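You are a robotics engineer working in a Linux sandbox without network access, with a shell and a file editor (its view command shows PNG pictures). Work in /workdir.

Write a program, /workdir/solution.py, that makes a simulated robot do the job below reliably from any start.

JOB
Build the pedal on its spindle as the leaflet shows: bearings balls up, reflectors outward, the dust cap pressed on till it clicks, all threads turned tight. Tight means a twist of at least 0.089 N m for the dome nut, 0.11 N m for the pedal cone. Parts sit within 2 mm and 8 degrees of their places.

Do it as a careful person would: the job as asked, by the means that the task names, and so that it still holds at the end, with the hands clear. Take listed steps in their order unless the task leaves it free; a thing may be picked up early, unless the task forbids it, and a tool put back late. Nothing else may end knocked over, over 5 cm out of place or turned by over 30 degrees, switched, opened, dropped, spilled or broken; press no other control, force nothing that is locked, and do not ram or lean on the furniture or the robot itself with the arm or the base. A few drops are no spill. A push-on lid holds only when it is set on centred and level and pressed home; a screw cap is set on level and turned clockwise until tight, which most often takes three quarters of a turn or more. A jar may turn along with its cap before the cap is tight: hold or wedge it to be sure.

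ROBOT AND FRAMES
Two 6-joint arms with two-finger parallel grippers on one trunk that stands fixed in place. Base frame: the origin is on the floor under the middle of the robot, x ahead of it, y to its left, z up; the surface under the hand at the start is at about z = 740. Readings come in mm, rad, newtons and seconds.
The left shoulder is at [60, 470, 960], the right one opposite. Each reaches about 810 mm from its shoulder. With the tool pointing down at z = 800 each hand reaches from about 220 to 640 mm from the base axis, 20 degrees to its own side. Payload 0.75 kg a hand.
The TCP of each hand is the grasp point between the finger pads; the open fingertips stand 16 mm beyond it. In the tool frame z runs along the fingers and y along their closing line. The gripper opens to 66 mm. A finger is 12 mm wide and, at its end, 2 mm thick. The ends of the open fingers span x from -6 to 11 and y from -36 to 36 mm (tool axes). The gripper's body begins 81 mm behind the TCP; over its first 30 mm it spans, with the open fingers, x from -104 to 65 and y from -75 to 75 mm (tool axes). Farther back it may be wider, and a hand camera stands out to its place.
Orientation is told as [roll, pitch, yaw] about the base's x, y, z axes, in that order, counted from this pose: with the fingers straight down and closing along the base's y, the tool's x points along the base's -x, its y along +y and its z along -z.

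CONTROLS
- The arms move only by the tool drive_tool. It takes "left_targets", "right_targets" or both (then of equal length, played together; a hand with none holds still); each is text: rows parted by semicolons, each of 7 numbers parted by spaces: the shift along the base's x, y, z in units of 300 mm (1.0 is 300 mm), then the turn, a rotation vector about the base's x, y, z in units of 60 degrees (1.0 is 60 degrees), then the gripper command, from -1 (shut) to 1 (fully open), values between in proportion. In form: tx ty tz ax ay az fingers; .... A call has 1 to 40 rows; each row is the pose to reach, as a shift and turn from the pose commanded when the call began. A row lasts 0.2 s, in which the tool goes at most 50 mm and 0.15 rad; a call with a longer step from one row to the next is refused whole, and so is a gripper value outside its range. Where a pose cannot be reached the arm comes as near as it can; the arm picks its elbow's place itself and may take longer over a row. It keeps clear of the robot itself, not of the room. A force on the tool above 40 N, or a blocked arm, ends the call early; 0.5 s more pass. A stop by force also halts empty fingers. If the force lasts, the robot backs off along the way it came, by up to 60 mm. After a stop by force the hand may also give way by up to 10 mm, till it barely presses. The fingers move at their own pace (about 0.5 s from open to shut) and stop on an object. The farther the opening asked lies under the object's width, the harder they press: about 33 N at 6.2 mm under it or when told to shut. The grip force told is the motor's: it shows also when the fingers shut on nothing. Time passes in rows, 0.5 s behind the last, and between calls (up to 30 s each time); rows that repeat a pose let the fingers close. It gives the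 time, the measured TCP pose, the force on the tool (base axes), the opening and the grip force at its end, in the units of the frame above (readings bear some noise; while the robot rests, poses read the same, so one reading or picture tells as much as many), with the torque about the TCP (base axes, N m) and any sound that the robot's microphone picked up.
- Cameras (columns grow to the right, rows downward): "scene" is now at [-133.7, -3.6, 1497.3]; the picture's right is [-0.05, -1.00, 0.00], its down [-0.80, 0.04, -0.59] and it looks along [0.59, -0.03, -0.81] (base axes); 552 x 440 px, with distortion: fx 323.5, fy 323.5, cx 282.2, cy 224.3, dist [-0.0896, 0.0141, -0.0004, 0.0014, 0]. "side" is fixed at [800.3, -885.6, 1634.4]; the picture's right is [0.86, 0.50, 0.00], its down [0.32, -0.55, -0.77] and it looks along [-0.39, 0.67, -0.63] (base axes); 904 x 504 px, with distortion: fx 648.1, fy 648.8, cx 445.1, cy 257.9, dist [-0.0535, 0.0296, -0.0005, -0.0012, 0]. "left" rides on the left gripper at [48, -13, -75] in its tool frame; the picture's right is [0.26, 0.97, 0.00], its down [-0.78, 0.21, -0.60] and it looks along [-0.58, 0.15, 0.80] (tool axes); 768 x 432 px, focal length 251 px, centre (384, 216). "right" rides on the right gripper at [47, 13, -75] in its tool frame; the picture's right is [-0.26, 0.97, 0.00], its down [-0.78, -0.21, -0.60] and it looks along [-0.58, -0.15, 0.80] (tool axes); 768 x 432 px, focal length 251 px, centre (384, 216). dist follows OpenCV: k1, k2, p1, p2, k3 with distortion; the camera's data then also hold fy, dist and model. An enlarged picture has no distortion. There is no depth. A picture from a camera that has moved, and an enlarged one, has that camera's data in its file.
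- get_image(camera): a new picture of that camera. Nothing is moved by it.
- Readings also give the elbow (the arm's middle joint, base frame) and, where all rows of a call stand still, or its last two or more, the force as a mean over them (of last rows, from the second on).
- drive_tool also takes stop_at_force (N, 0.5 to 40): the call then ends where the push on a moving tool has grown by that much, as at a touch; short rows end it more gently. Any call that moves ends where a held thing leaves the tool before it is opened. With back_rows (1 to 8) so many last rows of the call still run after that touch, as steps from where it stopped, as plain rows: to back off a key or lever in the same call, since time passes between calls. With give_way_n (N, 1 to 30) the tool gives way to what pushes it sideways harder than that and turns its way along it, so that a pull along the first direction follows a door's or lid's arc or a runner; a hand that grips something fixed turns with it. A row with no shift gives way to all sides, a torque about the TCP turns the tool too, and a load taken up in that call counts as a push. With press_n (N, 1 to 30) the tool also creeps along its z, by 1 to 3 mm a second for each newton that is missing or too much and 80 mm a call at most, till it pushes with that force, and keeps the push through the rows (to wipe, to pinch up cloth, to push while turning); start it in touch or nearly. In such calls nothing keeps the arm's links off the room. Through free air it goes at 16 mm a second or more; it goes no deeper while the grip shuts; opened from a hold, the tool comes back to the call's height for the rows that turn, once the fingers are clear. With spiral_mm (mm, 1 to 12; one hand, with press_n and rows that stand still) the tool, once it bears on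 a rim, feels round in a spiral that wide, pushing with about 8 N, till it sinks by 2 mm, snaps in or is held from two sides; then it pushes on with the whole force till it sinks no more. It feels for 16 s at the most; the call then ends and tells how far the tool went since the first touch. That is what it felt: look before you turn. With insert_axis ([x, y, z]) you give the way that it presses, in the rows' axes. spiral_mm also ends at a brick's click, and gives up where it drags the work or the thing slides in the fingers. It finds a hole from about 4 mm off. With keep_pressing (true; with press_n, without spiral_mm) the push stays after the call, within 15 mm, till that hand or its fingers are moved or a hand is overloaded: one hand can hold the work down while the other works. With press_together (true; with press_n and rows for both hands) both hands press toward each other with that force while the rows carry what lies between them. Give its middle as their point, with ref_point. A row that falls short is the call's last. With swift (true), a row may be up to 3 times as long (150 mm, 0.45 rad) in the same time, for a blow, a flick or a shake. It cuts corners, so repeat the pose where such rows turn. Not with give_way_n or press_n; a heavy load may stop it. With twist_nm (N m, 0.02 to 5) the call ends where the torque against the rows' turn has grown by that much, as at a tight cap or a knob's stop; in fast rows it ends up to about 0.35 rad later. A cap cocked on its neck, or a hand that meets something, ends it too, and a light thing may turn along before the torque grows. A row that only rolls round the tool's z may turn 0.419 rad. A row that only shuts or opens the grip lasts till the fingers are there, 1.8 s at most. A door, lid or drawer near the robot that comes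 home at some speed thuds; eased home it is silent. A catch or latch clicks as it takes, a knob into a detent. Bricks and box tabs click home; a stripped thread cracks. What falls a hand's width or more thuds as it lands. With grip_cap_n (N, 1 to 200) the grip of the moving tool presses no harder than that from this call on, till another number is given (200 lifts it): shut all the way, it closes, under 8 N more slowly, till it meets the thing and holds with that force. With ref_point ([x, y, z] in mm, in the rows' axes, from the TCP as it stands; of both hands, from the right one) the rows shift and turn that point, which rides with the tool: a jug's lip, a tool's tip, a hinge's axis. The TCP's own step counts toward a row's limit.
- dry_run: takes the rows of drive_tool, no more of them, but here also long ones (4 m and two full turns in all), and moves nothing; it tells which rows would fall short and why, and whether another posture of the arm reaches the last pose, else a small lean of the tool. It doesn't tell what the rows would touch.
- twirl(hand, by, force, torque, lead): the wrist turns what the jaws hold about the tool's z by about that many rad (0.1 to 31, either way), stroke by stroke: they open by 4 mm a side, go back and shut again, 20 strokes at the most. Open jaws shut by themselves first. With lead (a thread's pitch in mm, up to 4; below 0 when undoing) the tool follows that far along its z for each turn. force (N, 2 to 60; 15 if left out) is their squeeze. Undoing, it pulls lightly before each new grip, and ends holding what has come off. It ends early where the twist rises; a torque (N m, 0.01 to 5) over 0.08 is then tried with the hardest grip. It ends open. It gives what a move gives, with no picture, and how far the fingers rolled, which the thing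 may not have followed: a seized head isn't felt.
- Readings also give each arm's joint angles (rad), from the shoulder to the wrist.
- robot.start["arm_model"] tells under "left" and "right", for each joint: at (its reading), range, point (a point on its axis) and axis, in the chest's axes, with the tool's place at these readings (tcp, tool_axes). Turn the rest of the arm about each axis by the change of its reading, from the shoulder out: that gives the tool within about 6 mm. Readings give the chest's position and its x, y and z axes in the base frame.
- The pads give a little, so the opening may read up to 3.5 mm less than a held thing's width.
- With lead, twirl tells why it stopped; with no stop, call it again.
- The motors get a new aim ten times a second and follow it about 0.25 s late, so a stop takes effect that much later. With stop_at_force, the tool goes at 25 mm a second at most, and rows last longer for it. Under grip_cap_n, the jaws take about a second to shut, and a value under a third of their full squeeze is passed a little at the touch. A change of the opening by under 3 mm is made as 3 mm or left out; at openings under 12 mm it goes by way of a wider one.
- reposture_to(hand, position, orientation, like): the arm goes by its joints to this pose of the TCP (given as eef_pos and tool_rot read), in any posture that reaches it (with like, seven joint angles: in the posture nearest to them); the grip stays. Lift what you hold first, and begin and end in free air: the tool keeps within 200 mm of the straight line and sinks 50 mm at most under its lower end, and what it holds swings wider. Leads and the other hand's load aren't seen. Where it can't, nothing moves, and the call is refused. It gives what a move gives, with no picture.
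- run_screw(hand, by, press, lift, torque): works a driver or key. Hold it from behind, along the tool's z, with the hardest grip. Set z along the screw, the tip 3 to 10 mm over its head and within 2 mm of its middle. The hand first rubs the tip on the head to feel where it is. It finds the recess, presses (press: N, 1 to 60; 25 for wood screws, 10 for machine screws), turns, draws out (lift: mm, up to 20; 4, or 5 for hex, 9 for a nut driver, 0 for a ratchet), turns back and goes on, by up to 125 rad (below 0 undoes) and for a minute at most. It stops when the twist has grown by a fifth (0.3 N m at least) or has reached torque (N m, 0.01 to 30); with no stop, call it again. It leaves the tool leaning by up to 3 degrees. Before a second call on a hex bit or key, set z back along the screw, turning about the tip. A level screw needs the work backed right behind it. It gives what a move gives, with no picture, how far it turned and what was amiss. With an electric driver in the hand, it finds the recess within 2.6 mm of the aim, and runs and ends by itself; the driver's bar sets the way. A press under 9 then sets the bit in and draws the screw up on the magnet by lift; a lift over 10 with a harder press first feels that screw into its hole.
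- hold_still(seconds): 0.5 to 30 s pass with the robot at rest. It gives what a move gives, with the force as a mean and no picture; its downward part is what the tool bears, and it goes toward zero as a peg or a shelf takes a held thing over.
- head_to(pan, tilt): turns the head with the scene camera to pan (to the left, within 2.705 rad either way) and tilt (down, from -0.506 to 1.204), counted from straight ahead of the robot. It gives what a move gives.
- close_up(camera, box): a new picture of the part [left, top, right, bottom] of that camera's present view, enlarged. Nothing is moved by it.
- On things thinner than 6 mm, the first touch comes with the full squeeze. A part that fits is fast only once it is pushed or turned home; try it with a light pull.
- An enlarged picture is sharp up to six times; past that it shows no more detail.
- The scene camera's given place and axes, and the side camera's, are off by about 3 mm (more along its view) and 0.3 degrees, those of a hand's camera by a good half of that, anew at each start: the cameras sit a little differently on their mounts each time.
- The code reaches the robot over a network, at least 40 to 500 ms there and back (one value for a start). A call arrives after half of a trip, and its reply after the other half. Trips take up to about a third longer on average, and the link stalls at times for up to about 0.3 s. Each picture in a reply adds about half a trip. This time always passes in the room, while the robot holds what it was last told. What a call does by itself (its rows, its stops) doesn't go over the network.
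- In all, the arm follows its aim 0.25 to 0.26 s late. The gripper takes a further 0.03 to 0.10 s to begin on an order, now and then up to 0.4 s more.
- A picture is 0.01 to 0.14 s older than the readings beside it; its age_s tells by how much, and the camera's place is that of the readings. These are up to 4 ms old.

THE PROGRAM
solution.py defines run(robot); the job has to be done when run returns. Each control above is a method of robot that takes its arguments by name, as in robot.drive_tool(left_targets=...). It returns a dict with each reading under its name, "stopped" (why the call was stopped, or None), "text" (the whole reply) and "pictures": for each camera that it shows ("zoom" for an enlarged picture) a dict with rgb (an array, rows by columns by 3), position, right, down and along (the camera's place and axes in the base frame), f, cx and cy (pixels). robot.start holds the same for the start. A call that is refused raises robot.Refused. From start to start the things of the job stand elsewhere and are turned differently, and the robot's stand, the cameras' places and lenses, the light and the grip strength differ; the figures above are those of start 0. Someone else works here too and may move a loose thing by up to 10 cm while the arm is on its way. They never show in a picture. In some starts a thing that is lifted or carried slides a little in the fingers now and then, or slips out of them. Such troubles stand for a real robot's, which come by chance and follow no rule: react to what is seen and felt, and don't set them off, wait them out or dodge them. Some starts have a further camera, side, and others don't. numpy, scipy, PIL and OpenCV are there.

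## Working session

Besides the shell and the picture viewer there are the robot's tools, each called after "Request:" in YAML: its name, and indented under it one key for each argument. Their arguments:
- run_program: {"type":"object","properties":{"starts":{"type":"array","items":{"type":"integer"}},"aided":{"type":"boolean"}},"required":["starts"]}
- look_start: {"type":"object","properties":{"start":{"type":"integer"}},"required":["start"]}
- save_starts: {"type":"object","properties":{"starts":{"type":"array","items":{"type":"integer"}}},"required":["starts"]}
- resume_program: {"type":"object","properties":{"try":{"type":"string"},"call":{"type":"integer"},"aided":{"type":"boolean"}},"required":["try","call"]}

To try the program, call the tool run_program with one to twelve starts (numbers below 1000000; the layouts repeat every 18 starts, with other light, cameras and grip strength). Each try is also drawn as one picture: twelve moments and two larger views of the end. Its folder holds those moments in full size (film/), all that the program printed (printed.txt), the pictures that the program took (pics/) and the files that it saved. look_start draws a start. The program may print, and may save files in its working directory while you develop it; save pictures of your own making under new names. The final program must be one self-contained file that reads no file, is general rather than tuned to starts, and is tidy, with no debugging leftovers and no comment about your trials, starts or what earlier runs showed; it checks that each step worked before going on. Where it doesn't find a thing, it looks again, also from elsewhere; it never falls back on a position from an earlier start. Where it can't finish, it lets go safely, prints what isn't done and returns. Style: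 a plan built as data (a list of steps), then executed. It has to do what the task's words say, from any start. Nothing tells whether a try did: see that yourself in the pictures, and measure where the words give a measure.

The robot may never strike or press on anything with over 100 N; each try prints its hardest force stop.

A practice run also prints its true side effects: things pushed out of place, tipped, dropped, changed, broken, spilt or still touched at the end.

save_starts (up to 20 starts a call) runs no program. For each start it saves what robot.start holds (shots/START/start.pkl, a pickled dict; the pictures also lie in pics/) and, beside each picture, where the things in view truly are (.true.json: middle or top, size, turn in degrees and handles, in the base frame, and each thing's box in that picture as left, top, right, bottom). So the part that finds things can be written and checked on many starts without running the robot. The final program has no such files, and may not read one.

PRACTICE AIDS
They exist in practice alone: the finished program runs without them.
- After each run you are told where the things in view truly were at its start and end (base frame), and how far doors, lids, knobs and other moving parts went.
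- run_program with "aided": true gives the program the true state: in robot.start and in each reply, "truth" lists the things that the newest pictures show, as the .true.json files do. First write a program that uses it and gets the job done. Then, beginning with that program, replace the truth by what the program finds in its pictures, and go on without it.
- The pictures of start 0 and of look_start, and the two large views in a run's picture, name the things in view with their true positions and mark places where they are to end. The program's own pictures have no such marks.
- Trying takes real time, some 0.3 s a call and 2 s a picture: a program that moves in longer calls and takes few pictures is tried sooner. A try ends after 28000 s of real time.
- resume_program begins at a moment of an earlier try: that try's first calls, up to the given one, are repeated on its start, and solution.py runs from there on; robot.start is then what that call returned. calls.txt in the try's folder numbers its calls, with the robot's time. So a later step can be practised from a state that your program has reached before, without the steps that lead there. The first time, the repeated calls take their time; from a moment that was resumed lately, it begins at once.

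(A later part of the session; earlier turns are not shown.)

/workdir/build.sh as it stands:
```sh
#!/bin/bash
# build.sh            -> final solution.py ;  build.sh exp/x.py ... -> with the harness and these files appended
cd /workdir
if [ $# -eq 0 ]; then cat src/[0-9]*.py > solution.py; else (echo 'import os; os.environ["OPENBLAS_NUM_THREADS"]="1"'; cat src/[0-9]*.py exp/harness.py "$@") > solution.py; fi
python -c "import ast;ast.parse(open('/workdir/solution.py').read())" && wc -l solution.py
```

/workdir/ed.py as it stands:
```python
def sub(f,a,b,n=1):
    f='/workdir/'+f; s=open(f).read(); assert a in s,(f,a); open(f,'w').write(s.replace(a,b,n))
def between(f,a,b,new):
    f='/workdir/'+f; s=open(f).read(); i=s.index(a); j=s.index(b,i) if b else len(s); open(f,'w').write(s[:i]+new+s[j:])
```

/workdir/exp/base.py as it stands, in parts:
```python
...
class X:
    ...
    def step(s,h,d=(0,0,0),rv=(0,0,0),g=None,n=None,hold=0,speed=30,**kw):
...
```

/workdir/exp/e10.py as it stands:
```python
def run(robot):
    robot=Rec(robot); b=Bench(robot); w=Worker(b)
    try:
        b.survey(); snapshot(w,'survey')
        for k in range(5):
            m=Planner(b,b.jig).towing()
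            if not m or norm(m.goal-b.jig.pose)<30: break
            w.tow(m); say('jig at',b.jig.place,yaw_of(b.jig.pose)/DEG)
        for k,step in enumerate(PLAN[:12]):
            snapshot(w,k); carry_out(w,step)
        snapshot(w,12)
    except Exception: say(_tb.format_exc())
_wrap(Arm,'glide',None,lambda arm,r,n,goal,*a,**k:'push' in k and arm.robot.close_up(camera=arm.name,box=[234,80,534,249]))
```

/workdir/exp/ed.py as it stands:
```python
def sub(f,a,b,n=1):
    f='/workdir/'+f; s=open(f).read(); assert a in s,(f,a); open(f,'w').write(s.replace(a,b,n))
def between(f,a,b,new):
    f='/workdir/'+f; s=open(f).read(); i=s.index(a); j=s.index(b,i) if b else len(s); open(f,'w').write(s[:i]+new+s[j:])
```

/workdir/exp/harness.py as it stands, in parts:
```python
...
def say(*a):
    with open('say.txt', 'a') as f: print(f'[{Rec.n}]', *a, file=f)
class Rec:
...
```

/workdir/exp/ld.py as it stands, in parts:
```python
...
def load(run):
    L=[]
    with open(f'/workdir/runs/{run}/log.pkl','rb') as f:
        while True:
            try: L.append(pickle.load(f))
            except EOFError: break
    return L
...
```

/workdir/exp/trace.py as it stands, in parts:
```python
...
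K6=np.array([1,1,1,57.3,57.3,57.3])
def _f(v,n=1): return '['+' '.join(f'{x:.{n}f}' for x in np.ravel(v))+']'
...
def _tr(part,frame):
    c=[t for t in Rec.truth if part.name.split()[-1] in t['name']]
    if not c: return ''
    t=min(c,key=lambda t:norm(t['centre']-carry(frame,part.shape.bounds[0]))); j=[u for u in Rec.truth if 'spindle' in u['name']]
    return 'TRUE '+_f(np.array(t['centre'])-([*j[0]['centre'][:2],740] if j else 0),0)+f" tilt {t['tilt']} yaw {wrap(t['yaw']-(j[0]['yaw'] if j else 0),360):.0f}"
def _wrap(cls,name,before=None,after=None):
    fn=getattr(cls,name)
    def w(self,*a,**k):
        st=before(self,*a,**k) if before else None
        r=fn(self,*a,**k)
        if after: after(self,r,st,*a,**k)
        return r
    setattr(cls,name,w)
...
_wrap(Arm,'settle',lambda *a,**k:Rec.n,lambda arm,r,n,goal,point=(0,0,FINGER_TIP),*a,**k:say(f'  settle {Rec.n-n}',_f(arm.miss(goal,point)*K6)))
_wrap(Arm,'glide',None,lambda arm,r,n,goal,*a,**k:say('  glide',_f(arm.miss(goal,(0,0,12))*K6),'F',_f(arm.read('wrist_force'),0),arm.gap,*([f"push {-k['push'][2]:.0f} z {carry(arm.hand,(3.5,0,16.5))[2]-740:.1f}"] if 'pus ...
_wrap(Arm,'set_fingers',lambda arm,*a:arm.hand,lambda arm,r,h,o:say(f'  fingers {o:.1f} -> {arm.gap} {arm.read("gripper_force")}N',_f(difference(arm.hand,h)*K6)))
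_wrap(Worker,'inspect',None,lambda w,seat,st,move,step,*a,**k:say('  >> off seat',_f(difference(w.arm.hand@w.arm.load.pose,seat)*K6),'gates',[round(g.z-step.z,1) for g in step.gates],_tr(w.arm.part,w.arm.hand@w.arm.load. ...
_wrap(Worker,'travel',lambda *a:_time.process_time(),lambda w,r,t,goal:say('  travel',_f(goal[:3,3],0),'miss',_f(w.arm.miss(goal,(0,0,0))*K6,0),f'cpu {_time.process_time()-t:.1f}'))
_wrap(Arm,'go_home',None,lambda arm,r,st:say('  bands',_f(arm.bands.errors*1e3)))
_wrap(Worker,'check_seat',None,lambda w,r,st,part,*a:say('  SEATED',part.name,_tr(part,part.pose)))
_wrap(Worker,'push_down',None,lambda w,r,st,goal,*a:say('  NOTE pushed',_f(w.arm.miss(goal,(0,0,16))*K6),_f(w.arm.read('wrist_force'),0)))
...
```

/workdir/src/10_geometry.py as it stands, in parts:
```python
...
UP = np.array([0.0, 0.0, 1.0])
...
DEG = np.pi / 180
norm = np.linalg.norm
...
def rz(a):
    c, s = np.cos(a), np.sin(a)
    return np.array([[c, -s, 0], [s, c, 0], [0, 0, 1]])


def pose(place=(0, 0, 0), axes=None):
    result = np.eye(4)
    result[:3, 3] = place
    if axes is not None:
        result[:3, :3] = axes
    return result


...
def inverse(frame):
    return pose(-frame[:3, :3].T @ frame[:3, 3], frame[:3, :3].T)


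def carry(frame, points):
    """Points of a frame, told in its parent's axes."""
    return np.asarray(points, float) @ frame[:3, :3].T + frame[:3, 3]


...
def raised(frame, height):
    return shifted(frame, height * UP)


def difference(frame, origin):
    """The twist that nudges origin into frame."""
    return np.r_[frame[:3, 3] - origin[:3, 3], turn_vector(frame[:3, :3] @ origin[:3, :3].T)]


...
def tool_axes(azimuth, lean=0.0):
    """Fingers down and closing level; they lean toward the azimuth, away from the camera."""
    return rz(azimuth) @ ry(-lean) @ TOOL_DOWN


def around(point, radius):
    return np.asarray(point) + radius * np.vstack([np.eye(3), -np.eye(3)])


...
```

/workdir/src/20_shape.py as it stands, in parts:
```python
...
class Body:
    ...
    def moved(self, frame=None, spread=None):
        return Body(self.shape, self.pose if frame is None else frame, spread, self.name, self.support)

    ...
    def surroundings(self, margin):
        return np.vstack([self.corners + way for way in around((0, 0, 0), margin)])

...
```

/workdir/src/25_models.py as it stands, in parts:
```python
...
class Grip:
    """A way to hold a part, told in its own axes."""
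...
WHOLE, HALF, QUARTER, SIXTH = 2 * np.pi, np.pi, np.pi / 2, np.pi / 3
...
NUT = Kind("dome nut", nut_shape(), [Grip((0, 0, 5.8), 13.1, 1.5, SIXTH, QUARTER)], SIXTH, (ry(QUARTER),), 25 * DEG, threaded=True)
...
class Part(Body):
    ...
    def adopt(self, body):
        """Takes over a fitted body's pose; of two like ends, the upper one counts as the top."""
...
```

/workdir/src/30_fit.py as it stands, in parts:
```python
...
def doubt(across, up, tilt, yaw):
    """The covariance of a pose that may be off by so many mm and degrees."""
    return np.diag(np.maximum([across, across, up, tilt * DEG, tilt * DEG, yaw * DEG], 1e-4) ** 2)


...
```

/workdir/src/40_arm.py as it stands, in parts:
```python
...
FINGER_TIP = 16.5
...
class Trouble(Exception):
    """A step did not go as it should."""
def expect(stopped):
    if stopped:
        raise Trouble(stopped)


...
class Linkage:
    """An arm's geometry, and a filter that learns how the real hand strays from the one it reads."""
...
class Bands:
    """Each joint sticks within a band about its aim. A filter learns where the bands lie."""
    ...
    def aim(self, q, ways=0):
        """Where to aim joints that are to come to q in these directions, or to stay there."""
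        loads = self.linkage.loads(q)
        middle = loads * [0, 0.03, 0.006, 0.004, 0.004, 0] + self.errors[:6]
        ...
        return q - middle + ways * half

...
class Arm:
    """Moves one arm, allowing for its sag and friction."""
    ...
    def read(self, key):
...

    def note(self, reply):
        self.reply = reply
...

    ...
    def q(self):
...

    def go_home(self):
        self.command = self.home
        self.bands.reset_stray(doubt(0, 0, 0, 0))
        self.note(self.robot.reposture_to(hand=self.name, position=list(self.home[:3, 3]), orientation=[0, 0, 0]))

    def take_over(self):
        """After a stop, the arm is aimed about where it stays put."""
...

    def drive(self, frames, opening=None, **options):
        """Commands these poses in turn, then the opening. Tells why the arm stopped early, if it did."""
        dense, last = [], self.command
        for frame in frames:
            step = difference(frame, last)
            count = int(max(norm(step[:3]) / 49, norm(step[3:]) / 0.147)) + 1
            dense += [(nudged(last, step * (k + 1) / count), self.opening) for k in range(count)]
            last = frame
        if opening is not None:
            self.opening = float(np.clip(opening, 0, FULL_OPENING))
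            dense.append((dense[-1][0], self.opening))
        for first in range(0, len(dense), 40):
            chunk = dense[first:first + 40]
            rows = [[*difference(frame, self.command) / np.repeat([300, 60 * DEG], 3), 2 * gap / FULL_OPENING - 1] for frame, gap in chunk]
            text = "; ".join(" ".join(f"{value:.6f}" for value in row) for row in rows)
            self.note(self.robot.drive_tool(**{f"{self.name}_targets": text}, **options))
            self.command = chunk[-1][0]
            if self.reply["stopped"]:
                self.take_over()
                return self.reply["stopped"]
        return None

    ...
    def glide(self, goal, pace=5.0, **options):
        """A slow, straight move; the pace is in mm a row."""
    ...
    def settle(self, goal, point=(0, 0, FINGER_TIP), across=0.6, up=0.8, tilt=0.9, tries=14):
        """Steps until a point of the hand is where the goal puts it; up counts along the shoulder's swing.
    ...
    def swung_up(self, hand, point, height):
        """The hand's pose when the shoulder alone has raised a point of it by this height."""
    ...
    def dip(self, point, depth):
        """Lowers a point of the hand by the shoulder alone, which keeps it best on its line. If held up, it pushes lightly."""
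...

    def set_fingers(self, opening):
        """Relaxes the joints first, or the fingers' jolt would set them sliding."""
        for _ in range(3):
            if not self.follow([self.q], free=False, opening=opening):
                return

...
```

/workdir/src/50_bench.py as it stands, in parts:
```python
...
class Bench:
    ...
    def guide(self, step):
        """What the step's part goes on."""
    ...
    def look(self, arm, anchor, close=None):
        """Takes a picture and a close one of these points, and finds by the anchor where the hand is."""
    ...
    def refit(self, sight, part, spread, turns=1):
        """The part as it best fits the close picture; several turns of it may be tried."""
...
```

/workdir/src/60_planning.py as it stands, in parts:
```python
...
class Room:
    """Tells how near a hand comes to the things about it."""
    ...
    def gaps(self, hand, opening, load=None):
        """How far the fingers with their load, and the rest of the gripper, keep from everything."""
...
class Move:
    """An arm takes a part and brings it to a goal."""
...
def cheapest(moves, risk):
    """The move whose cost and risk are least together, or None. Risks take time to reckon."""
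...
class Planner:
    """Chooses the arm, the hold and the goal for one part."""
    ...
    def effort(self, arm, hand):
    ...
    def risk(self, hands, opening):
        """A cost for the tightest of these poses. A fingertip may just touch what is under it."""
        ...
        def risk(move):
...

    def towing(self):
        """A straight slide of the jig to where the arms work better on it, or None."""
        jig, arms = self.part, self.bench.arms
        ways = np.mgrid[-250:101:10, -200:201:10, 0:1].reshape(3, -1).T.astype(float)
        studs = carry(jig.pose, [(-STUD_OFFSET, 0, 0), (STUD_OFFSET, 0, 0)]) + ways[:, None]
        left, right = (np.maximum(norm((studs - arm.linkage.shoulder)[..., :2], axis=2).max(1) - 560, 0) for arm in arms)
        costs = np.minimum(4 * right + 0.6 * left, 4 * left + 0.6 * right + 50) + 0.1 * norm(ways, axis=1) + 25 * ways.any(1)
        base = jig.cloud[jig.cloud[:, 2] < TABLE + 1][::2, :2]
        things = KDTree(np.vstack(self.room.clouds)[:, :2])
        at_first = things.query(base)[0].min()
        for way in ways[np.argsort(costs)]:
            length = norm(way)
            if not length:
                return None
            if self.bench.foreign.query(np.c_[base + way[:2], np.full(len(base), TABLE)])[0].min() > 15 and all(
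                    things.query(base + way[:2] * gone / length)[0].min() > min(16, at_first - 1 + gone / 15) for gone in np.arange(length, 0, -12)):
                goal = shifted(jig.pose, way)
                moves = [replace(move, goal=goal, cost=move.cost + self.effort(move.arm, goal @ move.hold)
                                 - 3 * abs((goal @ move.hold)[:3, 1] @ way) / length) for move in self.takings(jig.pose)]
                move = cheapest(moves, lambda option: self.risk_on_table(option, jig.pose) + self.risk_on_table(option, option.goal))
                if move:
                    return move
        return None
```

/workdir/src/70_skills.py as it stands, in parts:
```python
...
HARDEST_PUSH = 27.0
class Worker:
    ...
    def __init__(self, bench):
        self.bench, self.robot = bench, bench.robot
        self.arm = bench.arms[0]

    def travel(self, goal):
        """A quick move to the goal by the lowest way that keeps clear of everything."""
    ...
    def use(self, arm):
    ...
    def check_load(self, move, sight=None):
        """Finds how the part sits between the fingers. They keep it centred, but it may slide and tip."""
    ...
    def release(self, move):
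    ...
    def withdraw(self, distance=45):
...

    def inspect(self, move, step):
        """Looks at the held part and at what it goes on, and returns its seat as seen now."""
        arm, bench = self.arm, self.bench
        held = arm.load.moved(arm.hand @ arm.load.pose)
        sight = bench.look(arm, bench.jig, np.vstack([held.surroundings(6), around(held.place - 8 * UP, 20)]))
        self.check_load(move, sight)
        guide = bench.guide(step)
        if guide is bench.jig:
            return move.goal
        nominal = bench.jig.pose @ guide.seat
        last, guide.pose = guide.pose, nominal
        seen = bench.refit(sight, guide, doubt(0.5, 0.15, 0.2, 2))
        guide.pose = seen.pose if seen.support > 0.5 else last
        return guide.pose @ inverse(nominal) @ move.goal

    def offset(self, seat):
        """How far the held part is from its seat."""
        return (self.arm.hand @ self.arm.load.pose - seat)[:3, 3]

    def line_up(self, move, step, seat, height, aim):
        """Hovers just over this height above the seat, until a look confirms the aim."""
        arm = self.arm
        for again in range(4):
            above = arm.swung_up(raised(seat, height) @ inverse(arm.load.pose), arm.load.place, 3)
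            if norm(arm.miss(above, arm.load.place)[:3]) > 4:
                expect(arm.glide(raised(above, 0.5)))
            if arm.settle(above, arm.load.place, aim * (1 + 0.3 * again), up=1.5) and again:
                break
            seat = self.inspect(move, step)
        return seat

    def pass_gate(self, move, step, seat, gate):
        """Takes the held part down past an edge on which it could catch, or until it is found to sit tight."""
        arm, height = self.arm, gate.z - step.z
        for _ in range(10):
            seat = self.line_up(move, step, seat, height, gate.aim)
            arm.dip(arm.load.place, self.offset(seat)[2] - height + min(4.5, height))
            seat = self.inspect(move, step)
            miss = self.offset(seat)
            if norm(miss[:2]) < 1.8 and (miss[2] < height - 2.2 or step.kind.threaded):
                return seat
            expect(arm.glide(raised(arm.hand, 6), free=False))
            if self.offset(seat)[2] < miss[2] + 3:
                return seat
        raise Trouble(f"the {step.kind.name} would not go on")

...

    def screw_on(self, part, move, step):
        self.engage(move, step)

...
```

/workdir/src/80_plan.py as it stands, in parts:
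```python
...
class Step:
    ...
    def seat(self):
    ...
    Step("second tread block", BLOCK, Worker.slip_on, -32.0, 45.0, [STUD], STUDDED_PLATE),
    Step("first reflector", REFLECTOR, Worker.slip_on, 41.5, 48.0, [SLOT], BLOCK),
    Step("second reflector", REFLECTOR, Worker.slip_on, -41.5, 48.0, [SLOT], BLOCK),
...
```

```bash
cd /workdir && python3 - <<'EOF'
from ed import *
f='src/70_skills.py'
between(f,'    def pass_gate(','    def screw_on(','''    def backs_off(self):
        """Lifts the held part a little, and tells whether it came; a tight fit does not."""
        start = self.arm.hand
        expect(self.arm.glide(raised(start, 6), free=False))
        return (self.arm.hand - start)[2, 3] > 2.5

    def pass_gate(self, move, step, gate):
        """Takes the held part down past an edge on which it could catch. Tells whether it is still loose."""
        arm, height = self.arm, gate.z - step.z
        for _ in range(10):
            self.line_up(move, step, height, gate.aim)
            arm.dip(arm.load.place, self.offset[2] - height + min(4.5, height))
            self.inspect(move, step)
            if norm(self.offset[:2]) < 1.8 and (self.offset[2] < height - 2.2 or step.kind.threaded):
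                return True
            if not self.backs_off():
                return False
        raise Trouble(f"the {step.kind.name} would not go on")

    def descend(self, move, step, level):
        """Lowers the held part to this height, in stages too short to strip it from the fingers. Tells whether it got there."""
        arm, stuck = self.arm, 0
        for _ in range(25):
            if self.offset[2] < level + 1.2 or stuck > 1:
                break
            stage = max(self.offset[2] - 11, level - 0.7)
            expect(arm.glide(raised(self.seat, stage) @ inverse(arm.load.pose), 4, free=False, push=-1.5 * UP))
            if self.offset[2] > stage + 5:
                stuck = 0 if self.backs_off() else stuck + 1
                self.inspect(move, step)
            elif stage < level:
                break
        return self.offset[2] < level + 5

    def engage(self, move, step):
        """Brings the held part's hole over the spindle or stud, and on to it. Tells whether it is still loose."""
        self.travel(raised(move.goal, step.depth + 22) @ inverse(self.arm.load.pose))
        self.inspect(move, step)
        for gate in step.gates:
            level = gate.z - step.z + 7
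            if gate is not step.gates[0] and self.offset[2] > level + 6:
                if not self.descend(move, step, level):
                    return False
                self.inspect(move, step)
            if not self.pass_gate(move, step, gate):
                return False
        return True

    def push_down(self, goal):
        """Takes the hand straight down to the goal, pushing the harder the more it is held up, and ends with a firm push."""
        arm, force = self.arm, 0.0
        for _ in range(40):
            height = (arm.hand - goal)[2, 3]
            stage = max(height - min(9, HARDEST_PUSH + 4 - force), -1)
            arm.glide(raised(goal, stage), 4, free=False, push=-min(force + 6 * (height < 1), HARDEST_PUSH) * UP)
            reached = (arm.hand - goal)[2, 3]
            if height < 1 or force == HARDEST_PUSH and reached > height - 0.3:
                return
            force = np.clip(force + np.clip(0.7 * (reached - stage - 0.5), -5, 5) + 2 * (stage < 0), 0, HARDEST_PUSH)

    def tamp(self, part, height):
        """Presses a part home with the fingertips, from this height over its seat."""
        move = Planner(self.bench, part).tamping(self.seat, self.arm)
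        goal, tip = move.goal @ move.hold, carry(inverse(move.hold), move.grip.point)
        self.use(move.arm)
        arm = self.arm
        arm.opening = move.opening + 6
        if norm(arm.miss(goal, tip) * [1, 1, 0, 30, 30, 30]) > 5:
            self.travel(raised(goal, height + 25))
            self.bench.look(arm, self.bench.jig)
        expect(arm.glide(raised(goal, height + 5)))
        self.bench.look(arm, self.bench.jig, around(carry(arm.hand, tip), 25))
        arm.settle(raised(goal, height + 5), tip, across=0.7, up=2)
        arm.set_fingers(move.grip.width)
        self.push_down(goal)
        expect(arm.glide(raised(arm.hand, 6), free=False, opening=move.opening + 12))
        self.withdraw(20)

    def unseated(self, part, height):
        """Looks how far the part is from its seat; it may have stayed this high above it."""
        bench, fits = self.bench, []
        part.pose = raised(self.seat, height / 2)
        sight = bench.look(self.arm, bench.jig, part.surroundings(10 + height / 2))
        for level in np.arange(0, height + 1.5, 3):
            part.pose = raised(self.seat, level)
            fits.append(bench.refit(sight, part, doubt(0.5, 1.5, 2, 4 * bool(part.kind.period)), 4 if part.kind is NUT else 1))
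        part.adopt(max(fits, key=lambda body: body.support))
        miss = difference(part.pose, self.seat)
        return norm(miss[:5] * [0.6, 0.6, 1, 12, 12]) if part.support > 0.4 else np.inf

    def fix(self, part, move):
        part.pose, part.seat = move.goal, inverse(self.bench.jig.pose) @ move.goal

    def slip_on(self, part, move, step):
        if self.engage(move, step):
            hand, room = self.seat @ inverse(self.arm.load.pose), Room(self.bench)
            clear = (level for level in np.arange(0, 22, 0.5) if np.all(np.array(room.gaps(raised(hand, level), move.grip.width)) > (0.3, 5)))
            self.descend(move, step, next(clear, 22))
        height = max(self.offset[2], 0)
        self.release(move)
        if height < part.kind.drop + 8:
            self.withdraw(25)
            if self.unseated(part, height) < 1.0:
                return self.fix(part, move)
        for _ in range(2):
            self.tamp(part, height)
            if self.unseated(part, 3) < 1.8:
                return self.fix(part, move)
        raise Trouble(f"the {part.name} is not in its seat")

''')
sub(f,"        self.arm = bench.arms[0]\n","        self.arm = bench.arms[0]\n        self.seat = None        # of the part in hand, as last seen\n")
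between(f,'    def inspect(','    def backs_off(','''    def inspect(self, move, step):
        """Looks at the held part and at what it goes on."""
        arm, bench = self.arm, self.bench
        held = arm.load.moved(arm.hand @ arm.load.pose)
        sight = bench.look(arm, bench.jig, np.vstack([held.surroundings(6), around(held.place - 8 * UP, 20)]))
        self.check_load(move, sight)
        guide, self.seat = bench.guide(step), move.goal
        if guide is not bench.jig:
            nominal = bench.jig.pose @ guide.seat
            last, guide.pose = guide.pose, nominal
            seen = bench.refit(sight, guide, doubt(0.5, 0.15, 0.2, 2))
            guide.pose = seen.pose if seen.support > 0.5 else last
            self.seat = guide.pose @ inverse(nominal) @ move.goal

    @property
    def offset(self):
        """How far the held part is from its seat."""
        return (self.arm.hand @ self.arm.load.pose - self.seat)[:3, 3]

    def line_up(self, move, step, height, aim):
        """Hovers just over this height above the seat, until a look confirms the aim."""
        arm = self.arm
        for again in range(4):
            above = arm.swung_up(raised(self.seat, height) @ inverse(arm.load.pose), arm.load.place, 3)
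            if norm(arm.miss(above, arm.load.place)[:3]) > 4:
                expect(arm.glide(raised(above, 0.5)))
            if arm.settle(above, arm.load.place, aim * (1 + 0.3 * again), up=1.5) and again:
                break
            self.inspect(move, step)

''')
f='src/60_planning.py'
sub(f,'''    def towing(self):''','''    def tamping(self, seat, ready):
        """A move in which the fingertips bear on the part's top, as squarely as can be; one arm stands ready."""
        grip, moves = Grip((0, 0, self.kind.top[0]), self.kind.top[1], 0), []
        yaws = np.arange(0, WHOLE - 0.01, HALF if self.kind.period else 5 * DEG)
        for arm, pitch, yaw in itertools.product(self.bench.arms, np.arange(-30, 31, 5) * DEG, yaws):
            hold = pose(grip.point, tool_axes(yaw, pitch))
            hold = hold @ inverse(pose((3.5 - 5 * np.clip(12 * hold[2, 0], -1, 1), 0, FINGER_TIP + 0.5)))
            turn = norm(difference(seat @ hold, arm.hand)[3:]) if arm is ready else 2
            moves.append(Move(grip, hold, pitch, arm, seat, self.effort(arm, raised(seat @ hold, 20)) + 20 * abs(pitch) + turn))
        move = cheapest(moves, lambda option: self.risk([raised(seat @ option.hold, 7)], option.opening))
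        if not move:
            raise Trouble(f"the {self.part.name} cannot be reached")
        return move

    def towing(self):''')
sub('src/80_plan.py','41.5, 48.0','41.3, 51.0',2)
f='exp/trace.py'
sub(f,"w.arm.hand@w.arm.load.pose,seat)","w.arm.hand@w.arm.load.pose,w.seat)")
sub(f,"_wrap(Worker,'check_seat',None,lambda w,r,st,part,*a:say('  SEATED',part.name,_tr(part,part.pose)))","_wrap(Worker,'unseated',None,lambda w,r,st,part,h:say(f'  SEATED {r:.1f} from {h:.0f}',part.name,f'{part.support:.2f}',_f(difference(part.pose,w.seat)*K6),_tr(part,part.pose)))")
f='exp/e10.py'
between(f,"_wrap(Arm,'glide'",None,'')
EOF
./build.sh exp/trace.py exp/e10.py
```

```text
2160 solution.py
```

Request:
run_program:
  starts: [0,8,10]
  aided: true

```text
start 0: the program ran to its end; ended at 548 s after 509 calls; force stops 0; side effects: none; picture: runs/029_start0/film.png
truly, at the start (base frame, mm): pedal spindle middle [371.0, -68.0, 805.0], turned -86.0 degrees; blue seal middle [313.0, -188.0, 758.0], turned -95.0 degrees; pedal bearing middle [308.0, -245.0, 760.0], turned -95.0 degrees; studded end plate middle [484.0, 87.0, 789.0], turned -7.0 degrees; pedal barrel middle [431.0, 136.0, 782.0], turned 151.0 degrees; rubber tread block middle [378.0, 132.0, 782.0], turned 58.0 degrees; amber reflector middle [418.0, -334.0, 779.0], turned -95.0 degrees; rubber tread block middle [484.0, 163.0, 782.0], turned -27.0 degrees; amber reflector middle [413.0, -382.0, 779.0], turned -95.0 degrees; outer end plate middle [379.0, 280.0, 762.0], turned -99.0 degrees; pedal washer middle [303.0, -305.0, 759.0], turned -95.0 degrees; pedal washer middle [298.0, -359.0, 759.0], turned -95.0 degrees; pedal bearing middle [362.0, -305.0, 760.0], turned -95.0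 degrees; dome nut middle [369.0, -272.0, 756.0], turned -50.0 degrees; dome nut middle [376.0, -228.0, 756.0], turned -180.0 degrees; pedal cone middle [358.0, -175.0, 753.0], turned 104.0 degrees
truly, at the end (base frame, mm): pedal spindle middle [324.0, -25.0, 805.0], turned -85.0 degrees; blue seal middle [324.0, -25.0, 775.0], turned -115.0 degrees; pedal bearing middle [324.0, -25.0, 780.0], turned -91.0 degrees; studded end plate middle [324.0, -26.0, 823.0], turned -84.0 degrees; pedal barrel middle [324.0, -26.0, 818.0], turned 125.0 degrees; rubber tread block middle [327.0, -58.0, 818.0], turned -83.0 degrees; amber reflector middle [328.0, -66.0, 821.0], turned -83.0 degrees; rubber tread block middle [320.0, 7.0, 818.0], turned 97.0 degrees; amber reflector middle [319.0, 15.0, 821.0], turned -83.0 degrees; outer end plate middle [379.0, 280.0, 762.0], turned -99.0 degrees; pedal washer middle [303.0, -305.0, 759.0], turned -95.0 degrees; pedal washer middle [298.0, -359.0, 759.0], turned -95.0 degrees; pedal bearing middle [362.0, -305.0, 760.0], turned -95.0 degrees; dome nut middle [369.0, -272.0, 756.0], turned -50.0 degrees; dome nut middle [376.0, -228.0, 756.0], turned -180.0 degrees; pedal cone middle [358.0, -175.0, 753.0], turned 104.0 degrees

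start 8: the program ran to its end; ended at 680 s after 713 calls; force stops 0; side effects: dome nut is still touched; picture: runs/029_start8/film.png
truly, at the start (base frame, mm): pedal spindle middle [393.0, 23.0, 805.0], turned -101.0 degrees; blue seal middle [335.0, -134.0, 758.0], turned -92.0 degrees; pedal bearing middle [333.0, -191.0, 760.0], turned -92.0 degrees; studded end plate middle [523.0, 278.0, 786.0], turned 175.0 degrees; pedal barrel middle [418.0, 232.0, 782.0], turned 46.0 degrees; rubber tread block middle [438.0, 171.0, 782.0], turned 5.0 degrees; amber reflector middle [448.0, -274.0, 779.0], turned -92.0 degrees; rubber tread block middle [393.0, 159.0, 782.0], turned 126.0 degrees; amber reflector middle [447.0, -322.0, 779.0], turned -92.0 degrees; outer end plate middle [356.0, 318.0, 762.0], turned -91.0 degrees; pedal washer middle [332.0, -251.0, 759.0], turned -92.0 degrees; pedal washer middle [330.0, -306.0, 759.0], turned -92.0 degrees; pedal bearing middle [391.0, -248.0, 760.0], turned -92.0 degrees; dome nut middle [395.0, -196.0, 756.0], turned -52.0 degrees; dome nut middle [437.0, -137.0, 756.0], turned -90.0 degrees; pedal cone middle [497.0, -366.0, 744.0], turned 104.0 degrees
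truly, at the end (base frame, mm): pedal spindle middle [308.0, 16.0, 805.0], turned -106.0 degrees; blue seal middle [308.0, 16.0, 775.0], turned 17.0 degrees; pedal bearing middle [308.0, 16.0, 780.0], turned -83.0 degrees; studded end plate middle [308.0, 16.0, 823.0], turned 74.0 degrees; pedal barrel middle [308.0, 17.0, 818.0], turned 28.0 degrees; rubber tread block middle [317.0, 48.0, 818.0], turned 75.0 degrees; amber reflector middle [296.0, -24.0, 821.0], turned -108.0 degrees; rubber tread block middle [298.0, -16.0, 818.0], turned -108.0 degrees; amber reflector middle [320.0, 56.0, 821.0], turned -105.0 degrees; outer end plate middle [309.0, 16.0, 855.0], turned -106.0 degrees; pedal washer middle [300.0, -14.0, 855.0], turned -76.0 degrees; pedal washer middle [318.0, 47.0, 855.0], turned 161.0 degrees; pedal bearing middle [391.0, -248.0, 760.0], turned -91.0 degrees; dome nut middle [300.0, -14.0, 869.0], turned -75.0 degrees; dome nut middle [436.0, -137.0, 756.0], turned -90.0 degrees; pedal cone middle [497.0, -366.0, 744.0], turned 104.0 degrees

start 10: the program ran to its end; ended at 680 s after 602 calls; force stops 0; side effects: none; picture: runs/029_start10/film.png
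truly, at the start (base frame, mm): pedal spindle middle [436.0, 25.0, 805.0], turned -171.0 degrees; blue seal middle [356.0, -117.0, 758.0], turned -90.0 degrees; pedal bearing middle [356.0, -174.0, 760.0], turned -90.0 degrees; studded end plate middle [526.0, 374.0, 788.0], turned -23.0 degrees; pedal barrel middle [452.0, 294.0, 782.0], turned 147.0 degrees; rubber tread block middle [378.0, 271.0, 782.0], turned 97.0 degrees; amber reflector middle [473.0, -254.0, 779.0], turned -90.0 degrees; rubber tread block middle [429.0, 225.0, 782.0], turned 36.0 degrees; amber reflector middle [473.0, -302.0, 779.0], turned -90.0 degrees; outer end plate middle [368.0, 360.0, 762.0], turned -83.0 degrees; pedal washer middle [356.0, -234.0, 759.0], turned -90.0 degrees; pedal washer middle [356.0, -289.0, 759.0], turned -90.0 degrees; pedal bearing middle [415.0, -229.0, 760.0], turned -90.0 degrees; dome nut middle [462.0, -111.0, 756.0], turned -48.0 degrees; dome nut middle [415.0, -167.0, 756.0], turned -90.0 degrees; pedal cone middle [426.0, -297.0, 753.0], turned 16.0 degrees
truly, at the end (base frame, mm): pedal spindle middle [333.0, -7.0, 805.0], turned -171.0 degrees; blue seal middle [333.0, -7.0, 775.0], turned -173.0 degrees; pedal bearing middle [333.0, -8.0, 780.0], turned -88.0 degrees; studded end plate middle [334.0, -7.0, 823.0], turned 10.0 degrees; pedal barrel middle [334.0, -7.0, 818.0], turned 99.0 degrees; rubber tread block middle [301.0, -13.0, 818.0], turned -169.0 degrees; amber reflector middle [292.0, -15.0, 821.0], turned -169.0 degrees; rubber tread block middle [367.0, -1.0, 818.0], turned 10.0 degrees; amber reflector middle [473.0, -302.0, 779.0], turned -90.0 degrees; outer end plate middle [368.0, 360.0, 762.0], turned -83.0 degrees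; pedal washer middle [356.0, -235.0, 759.0], turned -90.0 degrees; pedal washer middle [356.0, -290.0, 759.0], turned -90.0 degrees; pedal bearing middle [415.0, -229.0, 760.0], turned -90.0 degrees; dome nut middle [461.0, -111.0, 756.0], turned -48.0 degrees; dome nut middle [415.0, -167.0, 756.0], turned -90.0 degrees; pedal cone middle [426.0, -298.0, 753.0], turned 16.0 degrees
```

```bash
cd /workdir && cat > exp/cut.sh <<'EOF'
#!/bin/bash
# cut.sh RUN a b [drop-regex]: log lines of calls a..b
awk -F'[][]' -v a=$2 -v b=$3 '$2+0>=a && $2+0<=b' /workdir/runs/$1/say.txt | grep -vE "^ |${4:-look|inhand|refit}" | cut -c1-150
EOF
chmod +x exp/cut.sh; for r in 0 8 10; do grep -E "SEATED|TROUBLE|NOTE|Error" runs/029_start$r/say.txt | cut -c1-140; echo; done; exp/cut.sh 029_start8 690 713; grep -h "push" runs/029_start{8,10}/say.txt | awk '{print $(NF-2)}' | tr '\n' ' '
```

```text
[89]   SEATED 0.9 from 1 seal 0.78 [-0.2 0.0 0.9 -0.5 -0.0 0.0] TRUE [0 0 36] tilt 1 yaw -30
[164]   NOTE pushed [-1.1 0.3 -0.3 -0.3 0.3 -0.0] [-4 -9 24]
[168]   SEATED 0.2 from 3 bearing 0.84 [0.0 -0.2 -0.0 0.6 -0.4 -0.0] TRUE [0 0 40] tilt 0 yaw -6
[236]   SEATED 0.7 from 1 studded plate 0.79 [-0.5 0.4 0.6 -0.1 -0.0 -0.0] TRUE [-1 0 83] tilt 0 yaw 0
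[294]   SEATED 1.2 from 0 barrel 0.71 [0.1 -0.4 1.2 -0.3 -0.3 0.0] TRUE [0 -1 78] tilt 0 yaw -151
[302]   NOTE pushed [-0.1 -0.9 0.4 -0.2 -0.0 0.0] [-12 21 5]
[306]   SEATED 1.2 from 3 barrel 0.84 [-0.0 -0.6 1.1 -0.2 -0.1 0.0] TRUE [0 -1 78] tilt 0 yaw -151
[366]   SEATED 0.5 from 0 tread block 0.72 [-0.4 0.1 -0.4 -0.1 0.3 -0.5] TRUE [3 -33 78] tilt 0 yaw 1
[409]   SEATED 0.8 from 0 tread block 0.82 [-0.2 0.8 0.6 0.1 0.0 0.0] TRUE [-4 34 78] tilt 0 yaw -179
[447]   SEATED 0.3 from 14 reflector 0.94 [0.0 0.0 -0.2 -0.6 0.1 0.4] TRUE [4 -40 81] tilt 0 yaw 1
[483]   SEATED 2.9 from 11 reflector 0.87 [-0.0 -0.1 2.9 1.6 -0.3 1.2] TRUE [-5 40 81] tilt 0 yaw 2
[490]   NOTE pushed [-0.0 -0.4 0.0 -0.2 -0.0 -0.0] [-1 -2 10]
[494]   SEATED 2.7 from 3 reflector 0.82 [-0.0 -0.1 2.7 1.4 -0.3 2.1] TRUE [-5 40 81] tilt 0 yaw 2
[505]   NOTE pushed [-0.3 -0.5 0.2 -0.3 0.2 0.0] [-6 -11 9]
[509]   SEATED 2.1 from 3 reflector 0.82 [-0.0 -0.1 2.0 0.9 -0.4 1.1] TRUE [-5 40 81] tilt 0 yaw 2
[509] TROUBLE the reflector is not in its seat

[95]   SEATED 3.9 from 3 seal 0.76 [0.4 -0.2 3.9 1.7 0.5 0.0] TRUE [1 1 39] tilt 1 yaw 123
[106]   NOTE pushed [0.3 0.7 -0.5 0.1 0.1 -0.2] [-0 -1 18]
[110]   SEATED 0.4 from 3 seal 0.79 [-0.0 -0.1 0.3 0.5 -0.1 0.0] TRUE [0 0 36] tilt 0 yaw 123
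[174]   NOTE pushed [-0.3 -1.1 -0.2 -0.3 0.2 0.0] [-3 -3 24]
[178]   SEATED 0.1 from 3 bearing 0.84 [-0.1 -0.1 -0.0 0.5 -0.2 0.0] TRUE [0 0 40] tilt 0 yaw 23
[244]   SEATED 0.4 from 1 studded plate 0.83 [-0.2 0.6 -0.0 0.1 0.0 -0.2] TRUE [0 1 83] tilt 0 yaw -180
[310]   SEATED 0.6 from 0 barrel 0.85 [-0.2 0.4 0.5 -0.2 -0.1 0.0] TRUE [0 1 78] tilt 0 yaw 135
[352]   SEATED 0.4 from 0 tread block 0.81 [-0.4 -0.3 0.3 0.1 -0.1 0.1] TRUE [-10 -31 78] tilt 0 yaw -1
[402]   SEATED 0.3 from 0 tread block 0.84 [-0.0 0.5 0.0 -0.4 0.1 0.1] TRUE [10 33 78] tilt 0 yaw 179
[482]   SEATED 0.1 from 13 reflector 0.93 [0.0 -0.0 0.0 0.7 -0.0 -0.8] TRUE [-12 -40 81] tilt 0 yaw -2
[540]   SEATED 2.8 from 11 reflector 0.80 [-0.0 -0.1 2.7 1.6 -0.5 2.5] TRUE [12 39 81] tilt 0 yaw 1
[552]   NOTE pushed [-0.5 -0.9 0.9 0.0 0.2 -0.1] [-2 6 11]
[556]   SEATED 2.2 from 3 reflector 0.86 [0.0 0.1 2.2 -1.3 0.2 1.1] TRUE [11 41 81] tilt 0 yaw 2
[563]   NOTE pushed [-0.4 -0.3 0.6 0.0 -0.1 -0.0] [-3 7 9]
[567]   SEATED 0.2 from 3 reflector 0.93 [0.0 0.0 -0.2 -0.3 0.4 1.4] TRUE [11 40 81] tilt 0 yaw 2
[605]   SEATED 0.2 from 2 outer plate 0.90 [-0.1 -0.2 0.1 0.3 0.0 -0.0] TRUE [0 1 115] tilt 0 yaw 0
[637]   SEATED 0.7 from 3 washer 0.78 [-0.8 0.7 -0.3 -0.2 -0.8 -0.0] TRUE [-10 -30 115] tilt 0 yaw 29
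[672]   SEATED 0.7 from 3 washer 0.68 [-0.3 0.9 0.5 0.2 -0.2 -0.0] TRUE [9 32 115] tilt 0 yaw -93

[110]   SEATED inf from 2 seal 0.40 [-0.3 0.4 1.7 -0.5 -1.0 0.0] TRUE [1 0 37] tilt 11 yaw -2
[120]   NOTE pushed [1.0 -0.6 -0.6 -0.1 -0.1 -0.2] [3 7 21]
[124]   SEATED 0.7 from 3 seal 0.75 [-0.2 0.3 0.7 0.1 -0.4 0.0] TRUE [0 0 36] tilt 0 yaw -2
[199]   NOTE pushed [-1.1 -0.5 -0.1 -0.4 0.2 0.1] [6 6 22]
[203]   SEATED 0.2 from 3 bearing 0.78 [-0.1 -0.1 0.0 0.8 -0.2 -0.0] TRUE [0 -1 40] tilt 0 yaw 83
[269]   SEATED 0.6 from 0 studded plate 0.74 [-0.4 0.2 0.5 -0.0 0.1 -0.3] TRUE [0 0 83] tilt 0 yaw -180
[322]   SEATED 0.2 from 0 barrel 0.76 [-0.3 -0.0 -0.1 0.3 0.0 -0.0] TRUE [0 0 78] tilt 0 yaw -91
[366]   SEATED 0.5 from 0 tread block 0.69 [-0.4 0.5 0.3 -0.1 -0.1 -0.0] TRUE [-33 -6 78] tilt 0 yaw 0
[403]   SEATED 0.3 from 1 tread block 0.75 [0.2 0.3 0.3 0.5 -0.1 0.7] TRUE [33 6 78] tilt 0 yaw -178
[568]   SEATED 1.3 from 16 reflector 0.86 [-0.0 -0.1 1.3 0.9 -0.6 2.6] TRUE [-42 -8 81] tilt 0 yaw 3
[580]   NOTE pushed [1.3 0.6 0.6 0.1 -0.3 0.2] [-7 -11 12]
[584]   SEATED 3.8 from 3 reflector 0.81 [0.0 -0.0 3.8 0.6 -0.6 2.4] TRUE [-41 -8 81] tilt 0 yaw 3
[598]   NOTE pushed [1.0 0.2 0.7 -0.2 -0.1 0.0] [-1 3 18]
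[602]   SEATED 3.6 from 3 reflector 0.84 [-0.0 -0.0 3.6 0.1 -0.3 1.6] TRUE [-41 -8 81] tilt 0 yaw 2
[602] TROUBLE the reflector is not in its seat

[691]   >> off seat [0.5 -0.5 29.1 -0.3 -1.0 -0.9] gates [7.0] TRUE [-8 -31 151] tilt 0 yaw 30
[692]   glide [0.9 0.9 1.8 0.2 -0.1 0.3] F [1 4 4] 12.2
[700]   settle 8 [0.1 -0.2 -1.2 0.1 0.0 0.2]
[702]   >> off seat [0.5 0.7 11.1 -0.3 -0.9 -0.6] gates [7.0] TRUE [-8 -30 133] tilt 1 yaw 31
[707]   settle 5 [-0.2 -0.4 -0.4 0.4 -0.3 0.2]
[709]   >> off seat [0.6 0.9 10.6 -0.5 -0.1 -0.1] gates [7.0] TRUE [-8 -30 133] tilt 2 yaw 31
[709]   settle 0 [-0.3 -0.4 -0.6 0.8 -0.1 0.1]
[713]   >> off seat [0.4 0.1 6.2 -0.6 -0.1 0.5] gates [7.0] TRUE [-8 -30 129] tilt 1 yaw 31
[713] ===== 12  real 1048 cpu 78
-4 -4 2 2 2 2 2 2 2 2 2 2 2 0 1 5 14 [-0 2 2 2 2 2 0 4 8 12 13 13 13 14 13 14 15 18 27 [-3 2 2 2 2 2 2 2 2 2 2 2 2 2 2 2 2 2 2 2 2 2 2 2 2 2 2 2 2 2 0 0 9 [-2 0 0 8 [-3 2 2 -4 -4 -4 2 2 2 2 2 2 2 2 0 4 13 [3 2 2 0 3 8 12 15 16 17 19 21 22 20 21 27 [6 2 2 2 2 2 2 2 2 2 2 2 2 2 2 2 2 2 2 2 2 2 2 2 2 2 2 2 2 2 0 0 0 3 12 [-7 0 0 0 4 12 [-1 
```

```bash
cd /workdir
cat > exp/e11.py <<'EOF'
def tr(name): return [(t['centre'],t['tilt'],t['yaw']) for t in Rec.truth if name in t['name']][:1]
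def bare(robot):
    name=min(('left','right'),key=lambda n:robot.start[n+'_eef_pos'][2])
    arm=Arm.__new__(Arm); arm.robot=robot; arm.name=name; arm.linkage=Linkage((60,470 if name=='left' else -470,960)); arm.bands=Bands(arm.linkage); arm.note(robot.start); arm.take_over(); arm.opening=4
    return arm
def run(robot):
    robot=Rec(robot); arm=bare(robot)
    def show(tag):
        robot.close_up(camera=arm.name,box=[284,100,484,213]); r=arm.reply
        print(tag,r['time_s'],arm.read('eef_pos'),arm.read('tool_rot'),arm.read('wrist_force'),arm.read('wrist_torque'),arm.gap,tr('nut'),tr('spindle'),r['stopped'],[l for l in r['text'].split('\n') if not l.startswith(('left','right','time_s','chest','head'))])
    show('start')
    for by in (3,6,12,25):
        arm.note(robot.twirl(hand=arm.name,by=by,force=20,torque=0.16,lead=1.0)); show(by)
        if arm.reply['stopped']: break
EOF
./build.sh exp/e11.py
```

```text
2095 solution.py
```

Request:
resume_program:
  try: "029_start8"
  call: 713
  aided: true

```text
start 8: the program ran to its end; ended at 723 s after 5 calls; force stops 0; side effects: dome nut is still touched; picture: runs/030_start8/film.png
truly, at the start (base frame, mm): pedal spindle middle [393.0, 23.0, 805.0], turned -101.0 degrees; blue seal middle [335.0, -134.0, 758.0], turned -92.0 degrees; pedal bearing middle [333.0, -191.0, 760.0], turned -92.0 degrees; studded end plate middle [523.0, 278.0, 786.0], turned 175.0 degrees; pedal barrel middle [418.0, 232.0, 782.0], turned 46.0 degrees; rubber tread block middle [438.0, 171.0, 782.0], turned 5.0 degrees; amber reflector middle [448.0, -274.0, 779.0], turned -92.0 degrees; rubber tread block middle [393.0, 159.0, 782.0], turned 126.0 degrees; amber reflector middle [447.0, -322.0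, 779.0], turned -92.0 degrees; outer end plate middle [356.0, 318.0, 762.0], turned -91.0 degrees; pedal washer middle [332.0, -251.0, 759.0], turned -92.0 degrees; pedal washer middle [330.0, -306.0, 759.0], turned -92.0 degrees; pedal bearing middle [391.0, -248.0, 760.0], turned -92.0 degrees; dome nut middle [395.0, -196.0, 756.0], turned -52.0 degrees; dome nut middle [437.0, -137.0, 756.0], turned -90.0 degrees; pedal cone middle [497.0, -366.0, 744.0], turned 104.0 degrees
truly, at the end (base frame, mm): pedal spindle middle [308.0, 16.0, 805.0], turned -106.0 degrees; blue seal middle [308.0, 16.0, 775.0], turned 17.0 degrees; pedal bearing middle [308.0, 16.0, 780.0], turned -83.0 degrees; studded end plate middle [308.0, 16.0, 823.0], turned 74.0 degrees; pedal barrel middle [308.0, 16.0, 818.0], turned 28.0 degrees; rubber tread block middle [317.0, 48.0, 818.0], turned 75.0 degrees; amber reflector middle [296.0, -25.0, 821.0], turned -108.0 degrees; rubber tread block middle [299.0, -17.0, 818.0], turned -108.0 degrees; amber reflector middle [319.0, 55.0, 821.0], turned -105.0 degrees; outer end plate middle [308.0, 16.0, 855.0], turned -106.0 degrees; pedal washer middle [300.0, -15.0, 855.0], turned -77.0 degrees; pedal washer middle [317.0, 46.0, 855.0], turned 162.0 degrees; pedal bearing middle [391.0, -248.0, 760.0], turned -91.0 degrees; dome nut middle [300.0, -15.0, 868.0], turned 101.0 degrees; dome nut middle [436.0, -137.0, 756.0], turned -90.0 degrees; pedal cone middle [497.0, -366.0, 744.0], turned 104.0 degrees
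start 680.3 [298.9 -12.8 882.4] [ 0.08 -0.02  1.28] [ -8.4 -14.2   5.3] [ 0.18 -0.16 -0.01] 12.2 [([300.0, -14.0, 869.0], 1, -75.0)] [([308.0, 16.0, 805.0], 0, -106.0)] None ['4.95 times; it has an f, cx and cy of its own']
3 696.4 [299.9 -13.5 887.3] [-0.09 -0.01 -2.03] [3.4 6.4 1.3] [-0.36  0.06  0.05] 20.8 [([299.0, -14.0, 868.0], 0, 115.0)] [([308.0, 16.0, 805.0], 0, -106.0)] None ['fingers rolled: 2.985', 'strokes: 3']
6 723.0 [298.1 -14.7 889. ] [-0.09 -0.   -1.92] [ -9.1 -15.   -1. ] [ 0.3  -0.16  0.03] 12.2 [([300.0, -15.0, 868.0], 0, 101.0)] [([308.0, 16.0, 805.0], 0, -106.0)] the arm has no room for the strokes ['fingers rolled: 0.052', 'strokes: 3', 'stopped: the arm has no room for the strokes']
```

```bash
cd /workdir && python3 - <<'EOF'
from ed import *
f='src/40_arm.py'
sub(f,"def drive(self, frames, opening=None, **options):","def drive(self, frames, opening=None, turn=0.147, **options):")
sub(f,"norm(step[3:]) / 0.147","norm(step[3:]) / turn")
sub(f,'''    def set_fingers(''','''    def roll(self, angle, pace=0.4, sink=0.0, **options):
        """Turns the wrist alone, clockwise, by so many rad a row; the hand may sink as it turns."""
        count = int(abs(angle) / pace) + 1
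        frames = [self.command @ pose((0, 0, share * sink), rz(share * angle)) for share in np.arange(1, count + 1) / count]
        return self.drive(frames, turn=pace, **options)

    def set_fingers(''')
sub(f,'''    def go_home(''','''    @property
    def twist(self):
        """The torque with which the wrist turns clockwise."""
        return -self.read("wrist_torque") @ self.told[:3, 2]

    def go_home(''')
between('exp/e11.py','def run(',None,'''def run(robot):
    robot=Rec(robot); arm=bare(robot)
    def show(tag):
        robot.close_up(camera=arm.name,box=[284,100,484,213]); r=arm.reply
        say(tag,r['time_s'],arm.read('eef_pos'),f'q6 {arm.q[5]:.3f} tw {arm.twist:.3f}',arm.read('wrist_force'),arm.gap,arm.read('gripper_force'),tr('nut'),tr('spindle'))
    show('start')
    for k in range(11):
        stop=arm.roll(2.6-arm.q[5],0.3,twist_nm=0.08); show('turned')
        if stop: break
        arm.set_fingers(21); arm.roll(-5*SIXTH); arm.set_fingers(13.1-3.5); show('back')
''')
EOF
./build.sh exp/e11.py
```

```text
2107 solution.py
```

Request:
resume_program:
  try: "029_start8"
  call: 713
  aided: true

```text
start 8: the program ran to its end; ended at 694 s after 9 calls; force stops 0; side effects: pedal plate is still touched; pedal washer is still touched; dome nut is still touched; picture: runs/031_start8/film.png
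truly, at the start (base frame, mm): pedal spindle middle [393.0, 23.0, 805.0], turned -101.0 degrees; blue seal middle [335.0, -134.0, 758.0], turned -92.0 degrees; pedal bearing middle [333.0, -191.0, 760.0], turned -92.0 degrees; studded end plate middle [523.0, 278.0, 786.0], turned 175.0 degrees; pedal barrel middle [418.0, 232.0, 782.0], turned 46.0 degrees; rubber tread block middle [438.0, 171.0, 782.0], turned 5.0 degrees; amber reflector middle [448.0, -274.0, 779.0], turned -92.0 degrees; rubber tread block middle [393.0, 159.0, 782.0], turned 126.0 degrees; amber reflector middle [447.0, -322.0, 779.0], turned -92.0 degrees; outer end plate middle [356.0, 318.0, 762.0], turned -91.0 degrees; pedal washer middle [332.0, -251.0, 759.0], turned -92.0 degrees; pedal washer middle [330.0, -306.0, 759.0], turned -92.0 degrees; pedal bearing middle [391.0, -248.0, 760.0], turned -92.0 degrees; dome nut middle [395.0, -196.0, 756.0], turned -52.0 degrees; dome nut middle [437.0, -137.0, 756.0], turned -90.0 degrees; pedal cone middle [497.0, -366.0, 744.0], turned 104.0 degrees
truly, at the end (base frame, mm): pedal spindle middle [308.0, 16.0, 805.0], turned -106.0 degrees; studded end plate middle [309.0, 17.0, 822.0], turned 73.0 degrees; pedal barrel middle [309.0, 17.0, 818.0], turned 27.0 degrees; rubber tread block middle [318.0, 49.0, 818.0], turned 74.0 degrees; amber reflector middle [295.0, -23.0, 821.0], turned -107.0 degrees; rubber tread block middle [298.0, -15.0, 818.0], turned -109.0 degrees; outer end plate middle [309.0, 17.0, 855.0], turned -107.0 degrees; pedal washer middle [300.0, -13.0, 855.0], turned -120.0 degrees; pedal washer middle [318.0, 48.0, 856.0], turned 163.0 degrees; pedal bearing middle [391.0, -248.0, 760.0], turned -91.0 degrees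; dome nut middle [299.0, -14.0, 868.0], turned 94.0 degrees; dome nut middle [436.0, -137.0, 756.0], turned -90.0 degrees; pedal cone middle [497.0, -366.0, 744.0], turned 104.0 degrees; dust cap middle [435.0, -222.0, 758.0], turned 80.0 degrees; bearing board middle [394.0, -228.0, 751.0], turned -91.0 degrees; block board middle [400.0, 251.0, 752.0], turned -91.0 degrees
```

```bash
cd /workdir && cut -c1-220 runs/031_start8/say.txt
```

```text
[1] start 680.3 [298.8 -12.9 882.5] q6 -0.248 tw 0.020 [ -7.6 -13.4   5.4] 12.2 26.6 [([300.0, -14.0, 869.0], 1, -75.0)] [([308.0, 16.0, 805.0], 0, -106.0)]
[3] turned 684.7 [298.8 -13.6 881.3] q6 2.580 tw 0.042 [ 3.5  3.7 14.5] 12.2 26.0 [([300.0, -14.0, 868.0], 1, 122.0)] [([308.0, 16.0, 805.0], 0, -106.0)]
[7] back 691.2 [298.8 -14.3 874.1] q6 -2.602 tw -0.015 [-2.3 -6.2 14.6] 14.0 32.7 [([300.0, -14.0, 868.0], 0, 163.0)] [([308.0, 16.0, 805.0], 0, -106.0)]
[8]   ! drive_tool stopped in row 6 (right hand): the torque grew by the amount asked; the commanded pose is now the measured one
[9] turned 694.2 [298.3 -15.  874.8] q6 -1.123 tw 0.075 [3.  5.7 5.1] 13.8 32.7 [([299.0, -14.0, 868.0], 0, 93.0)] [([308.0, 16.0, 805.0], 0, -106.0)]
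```

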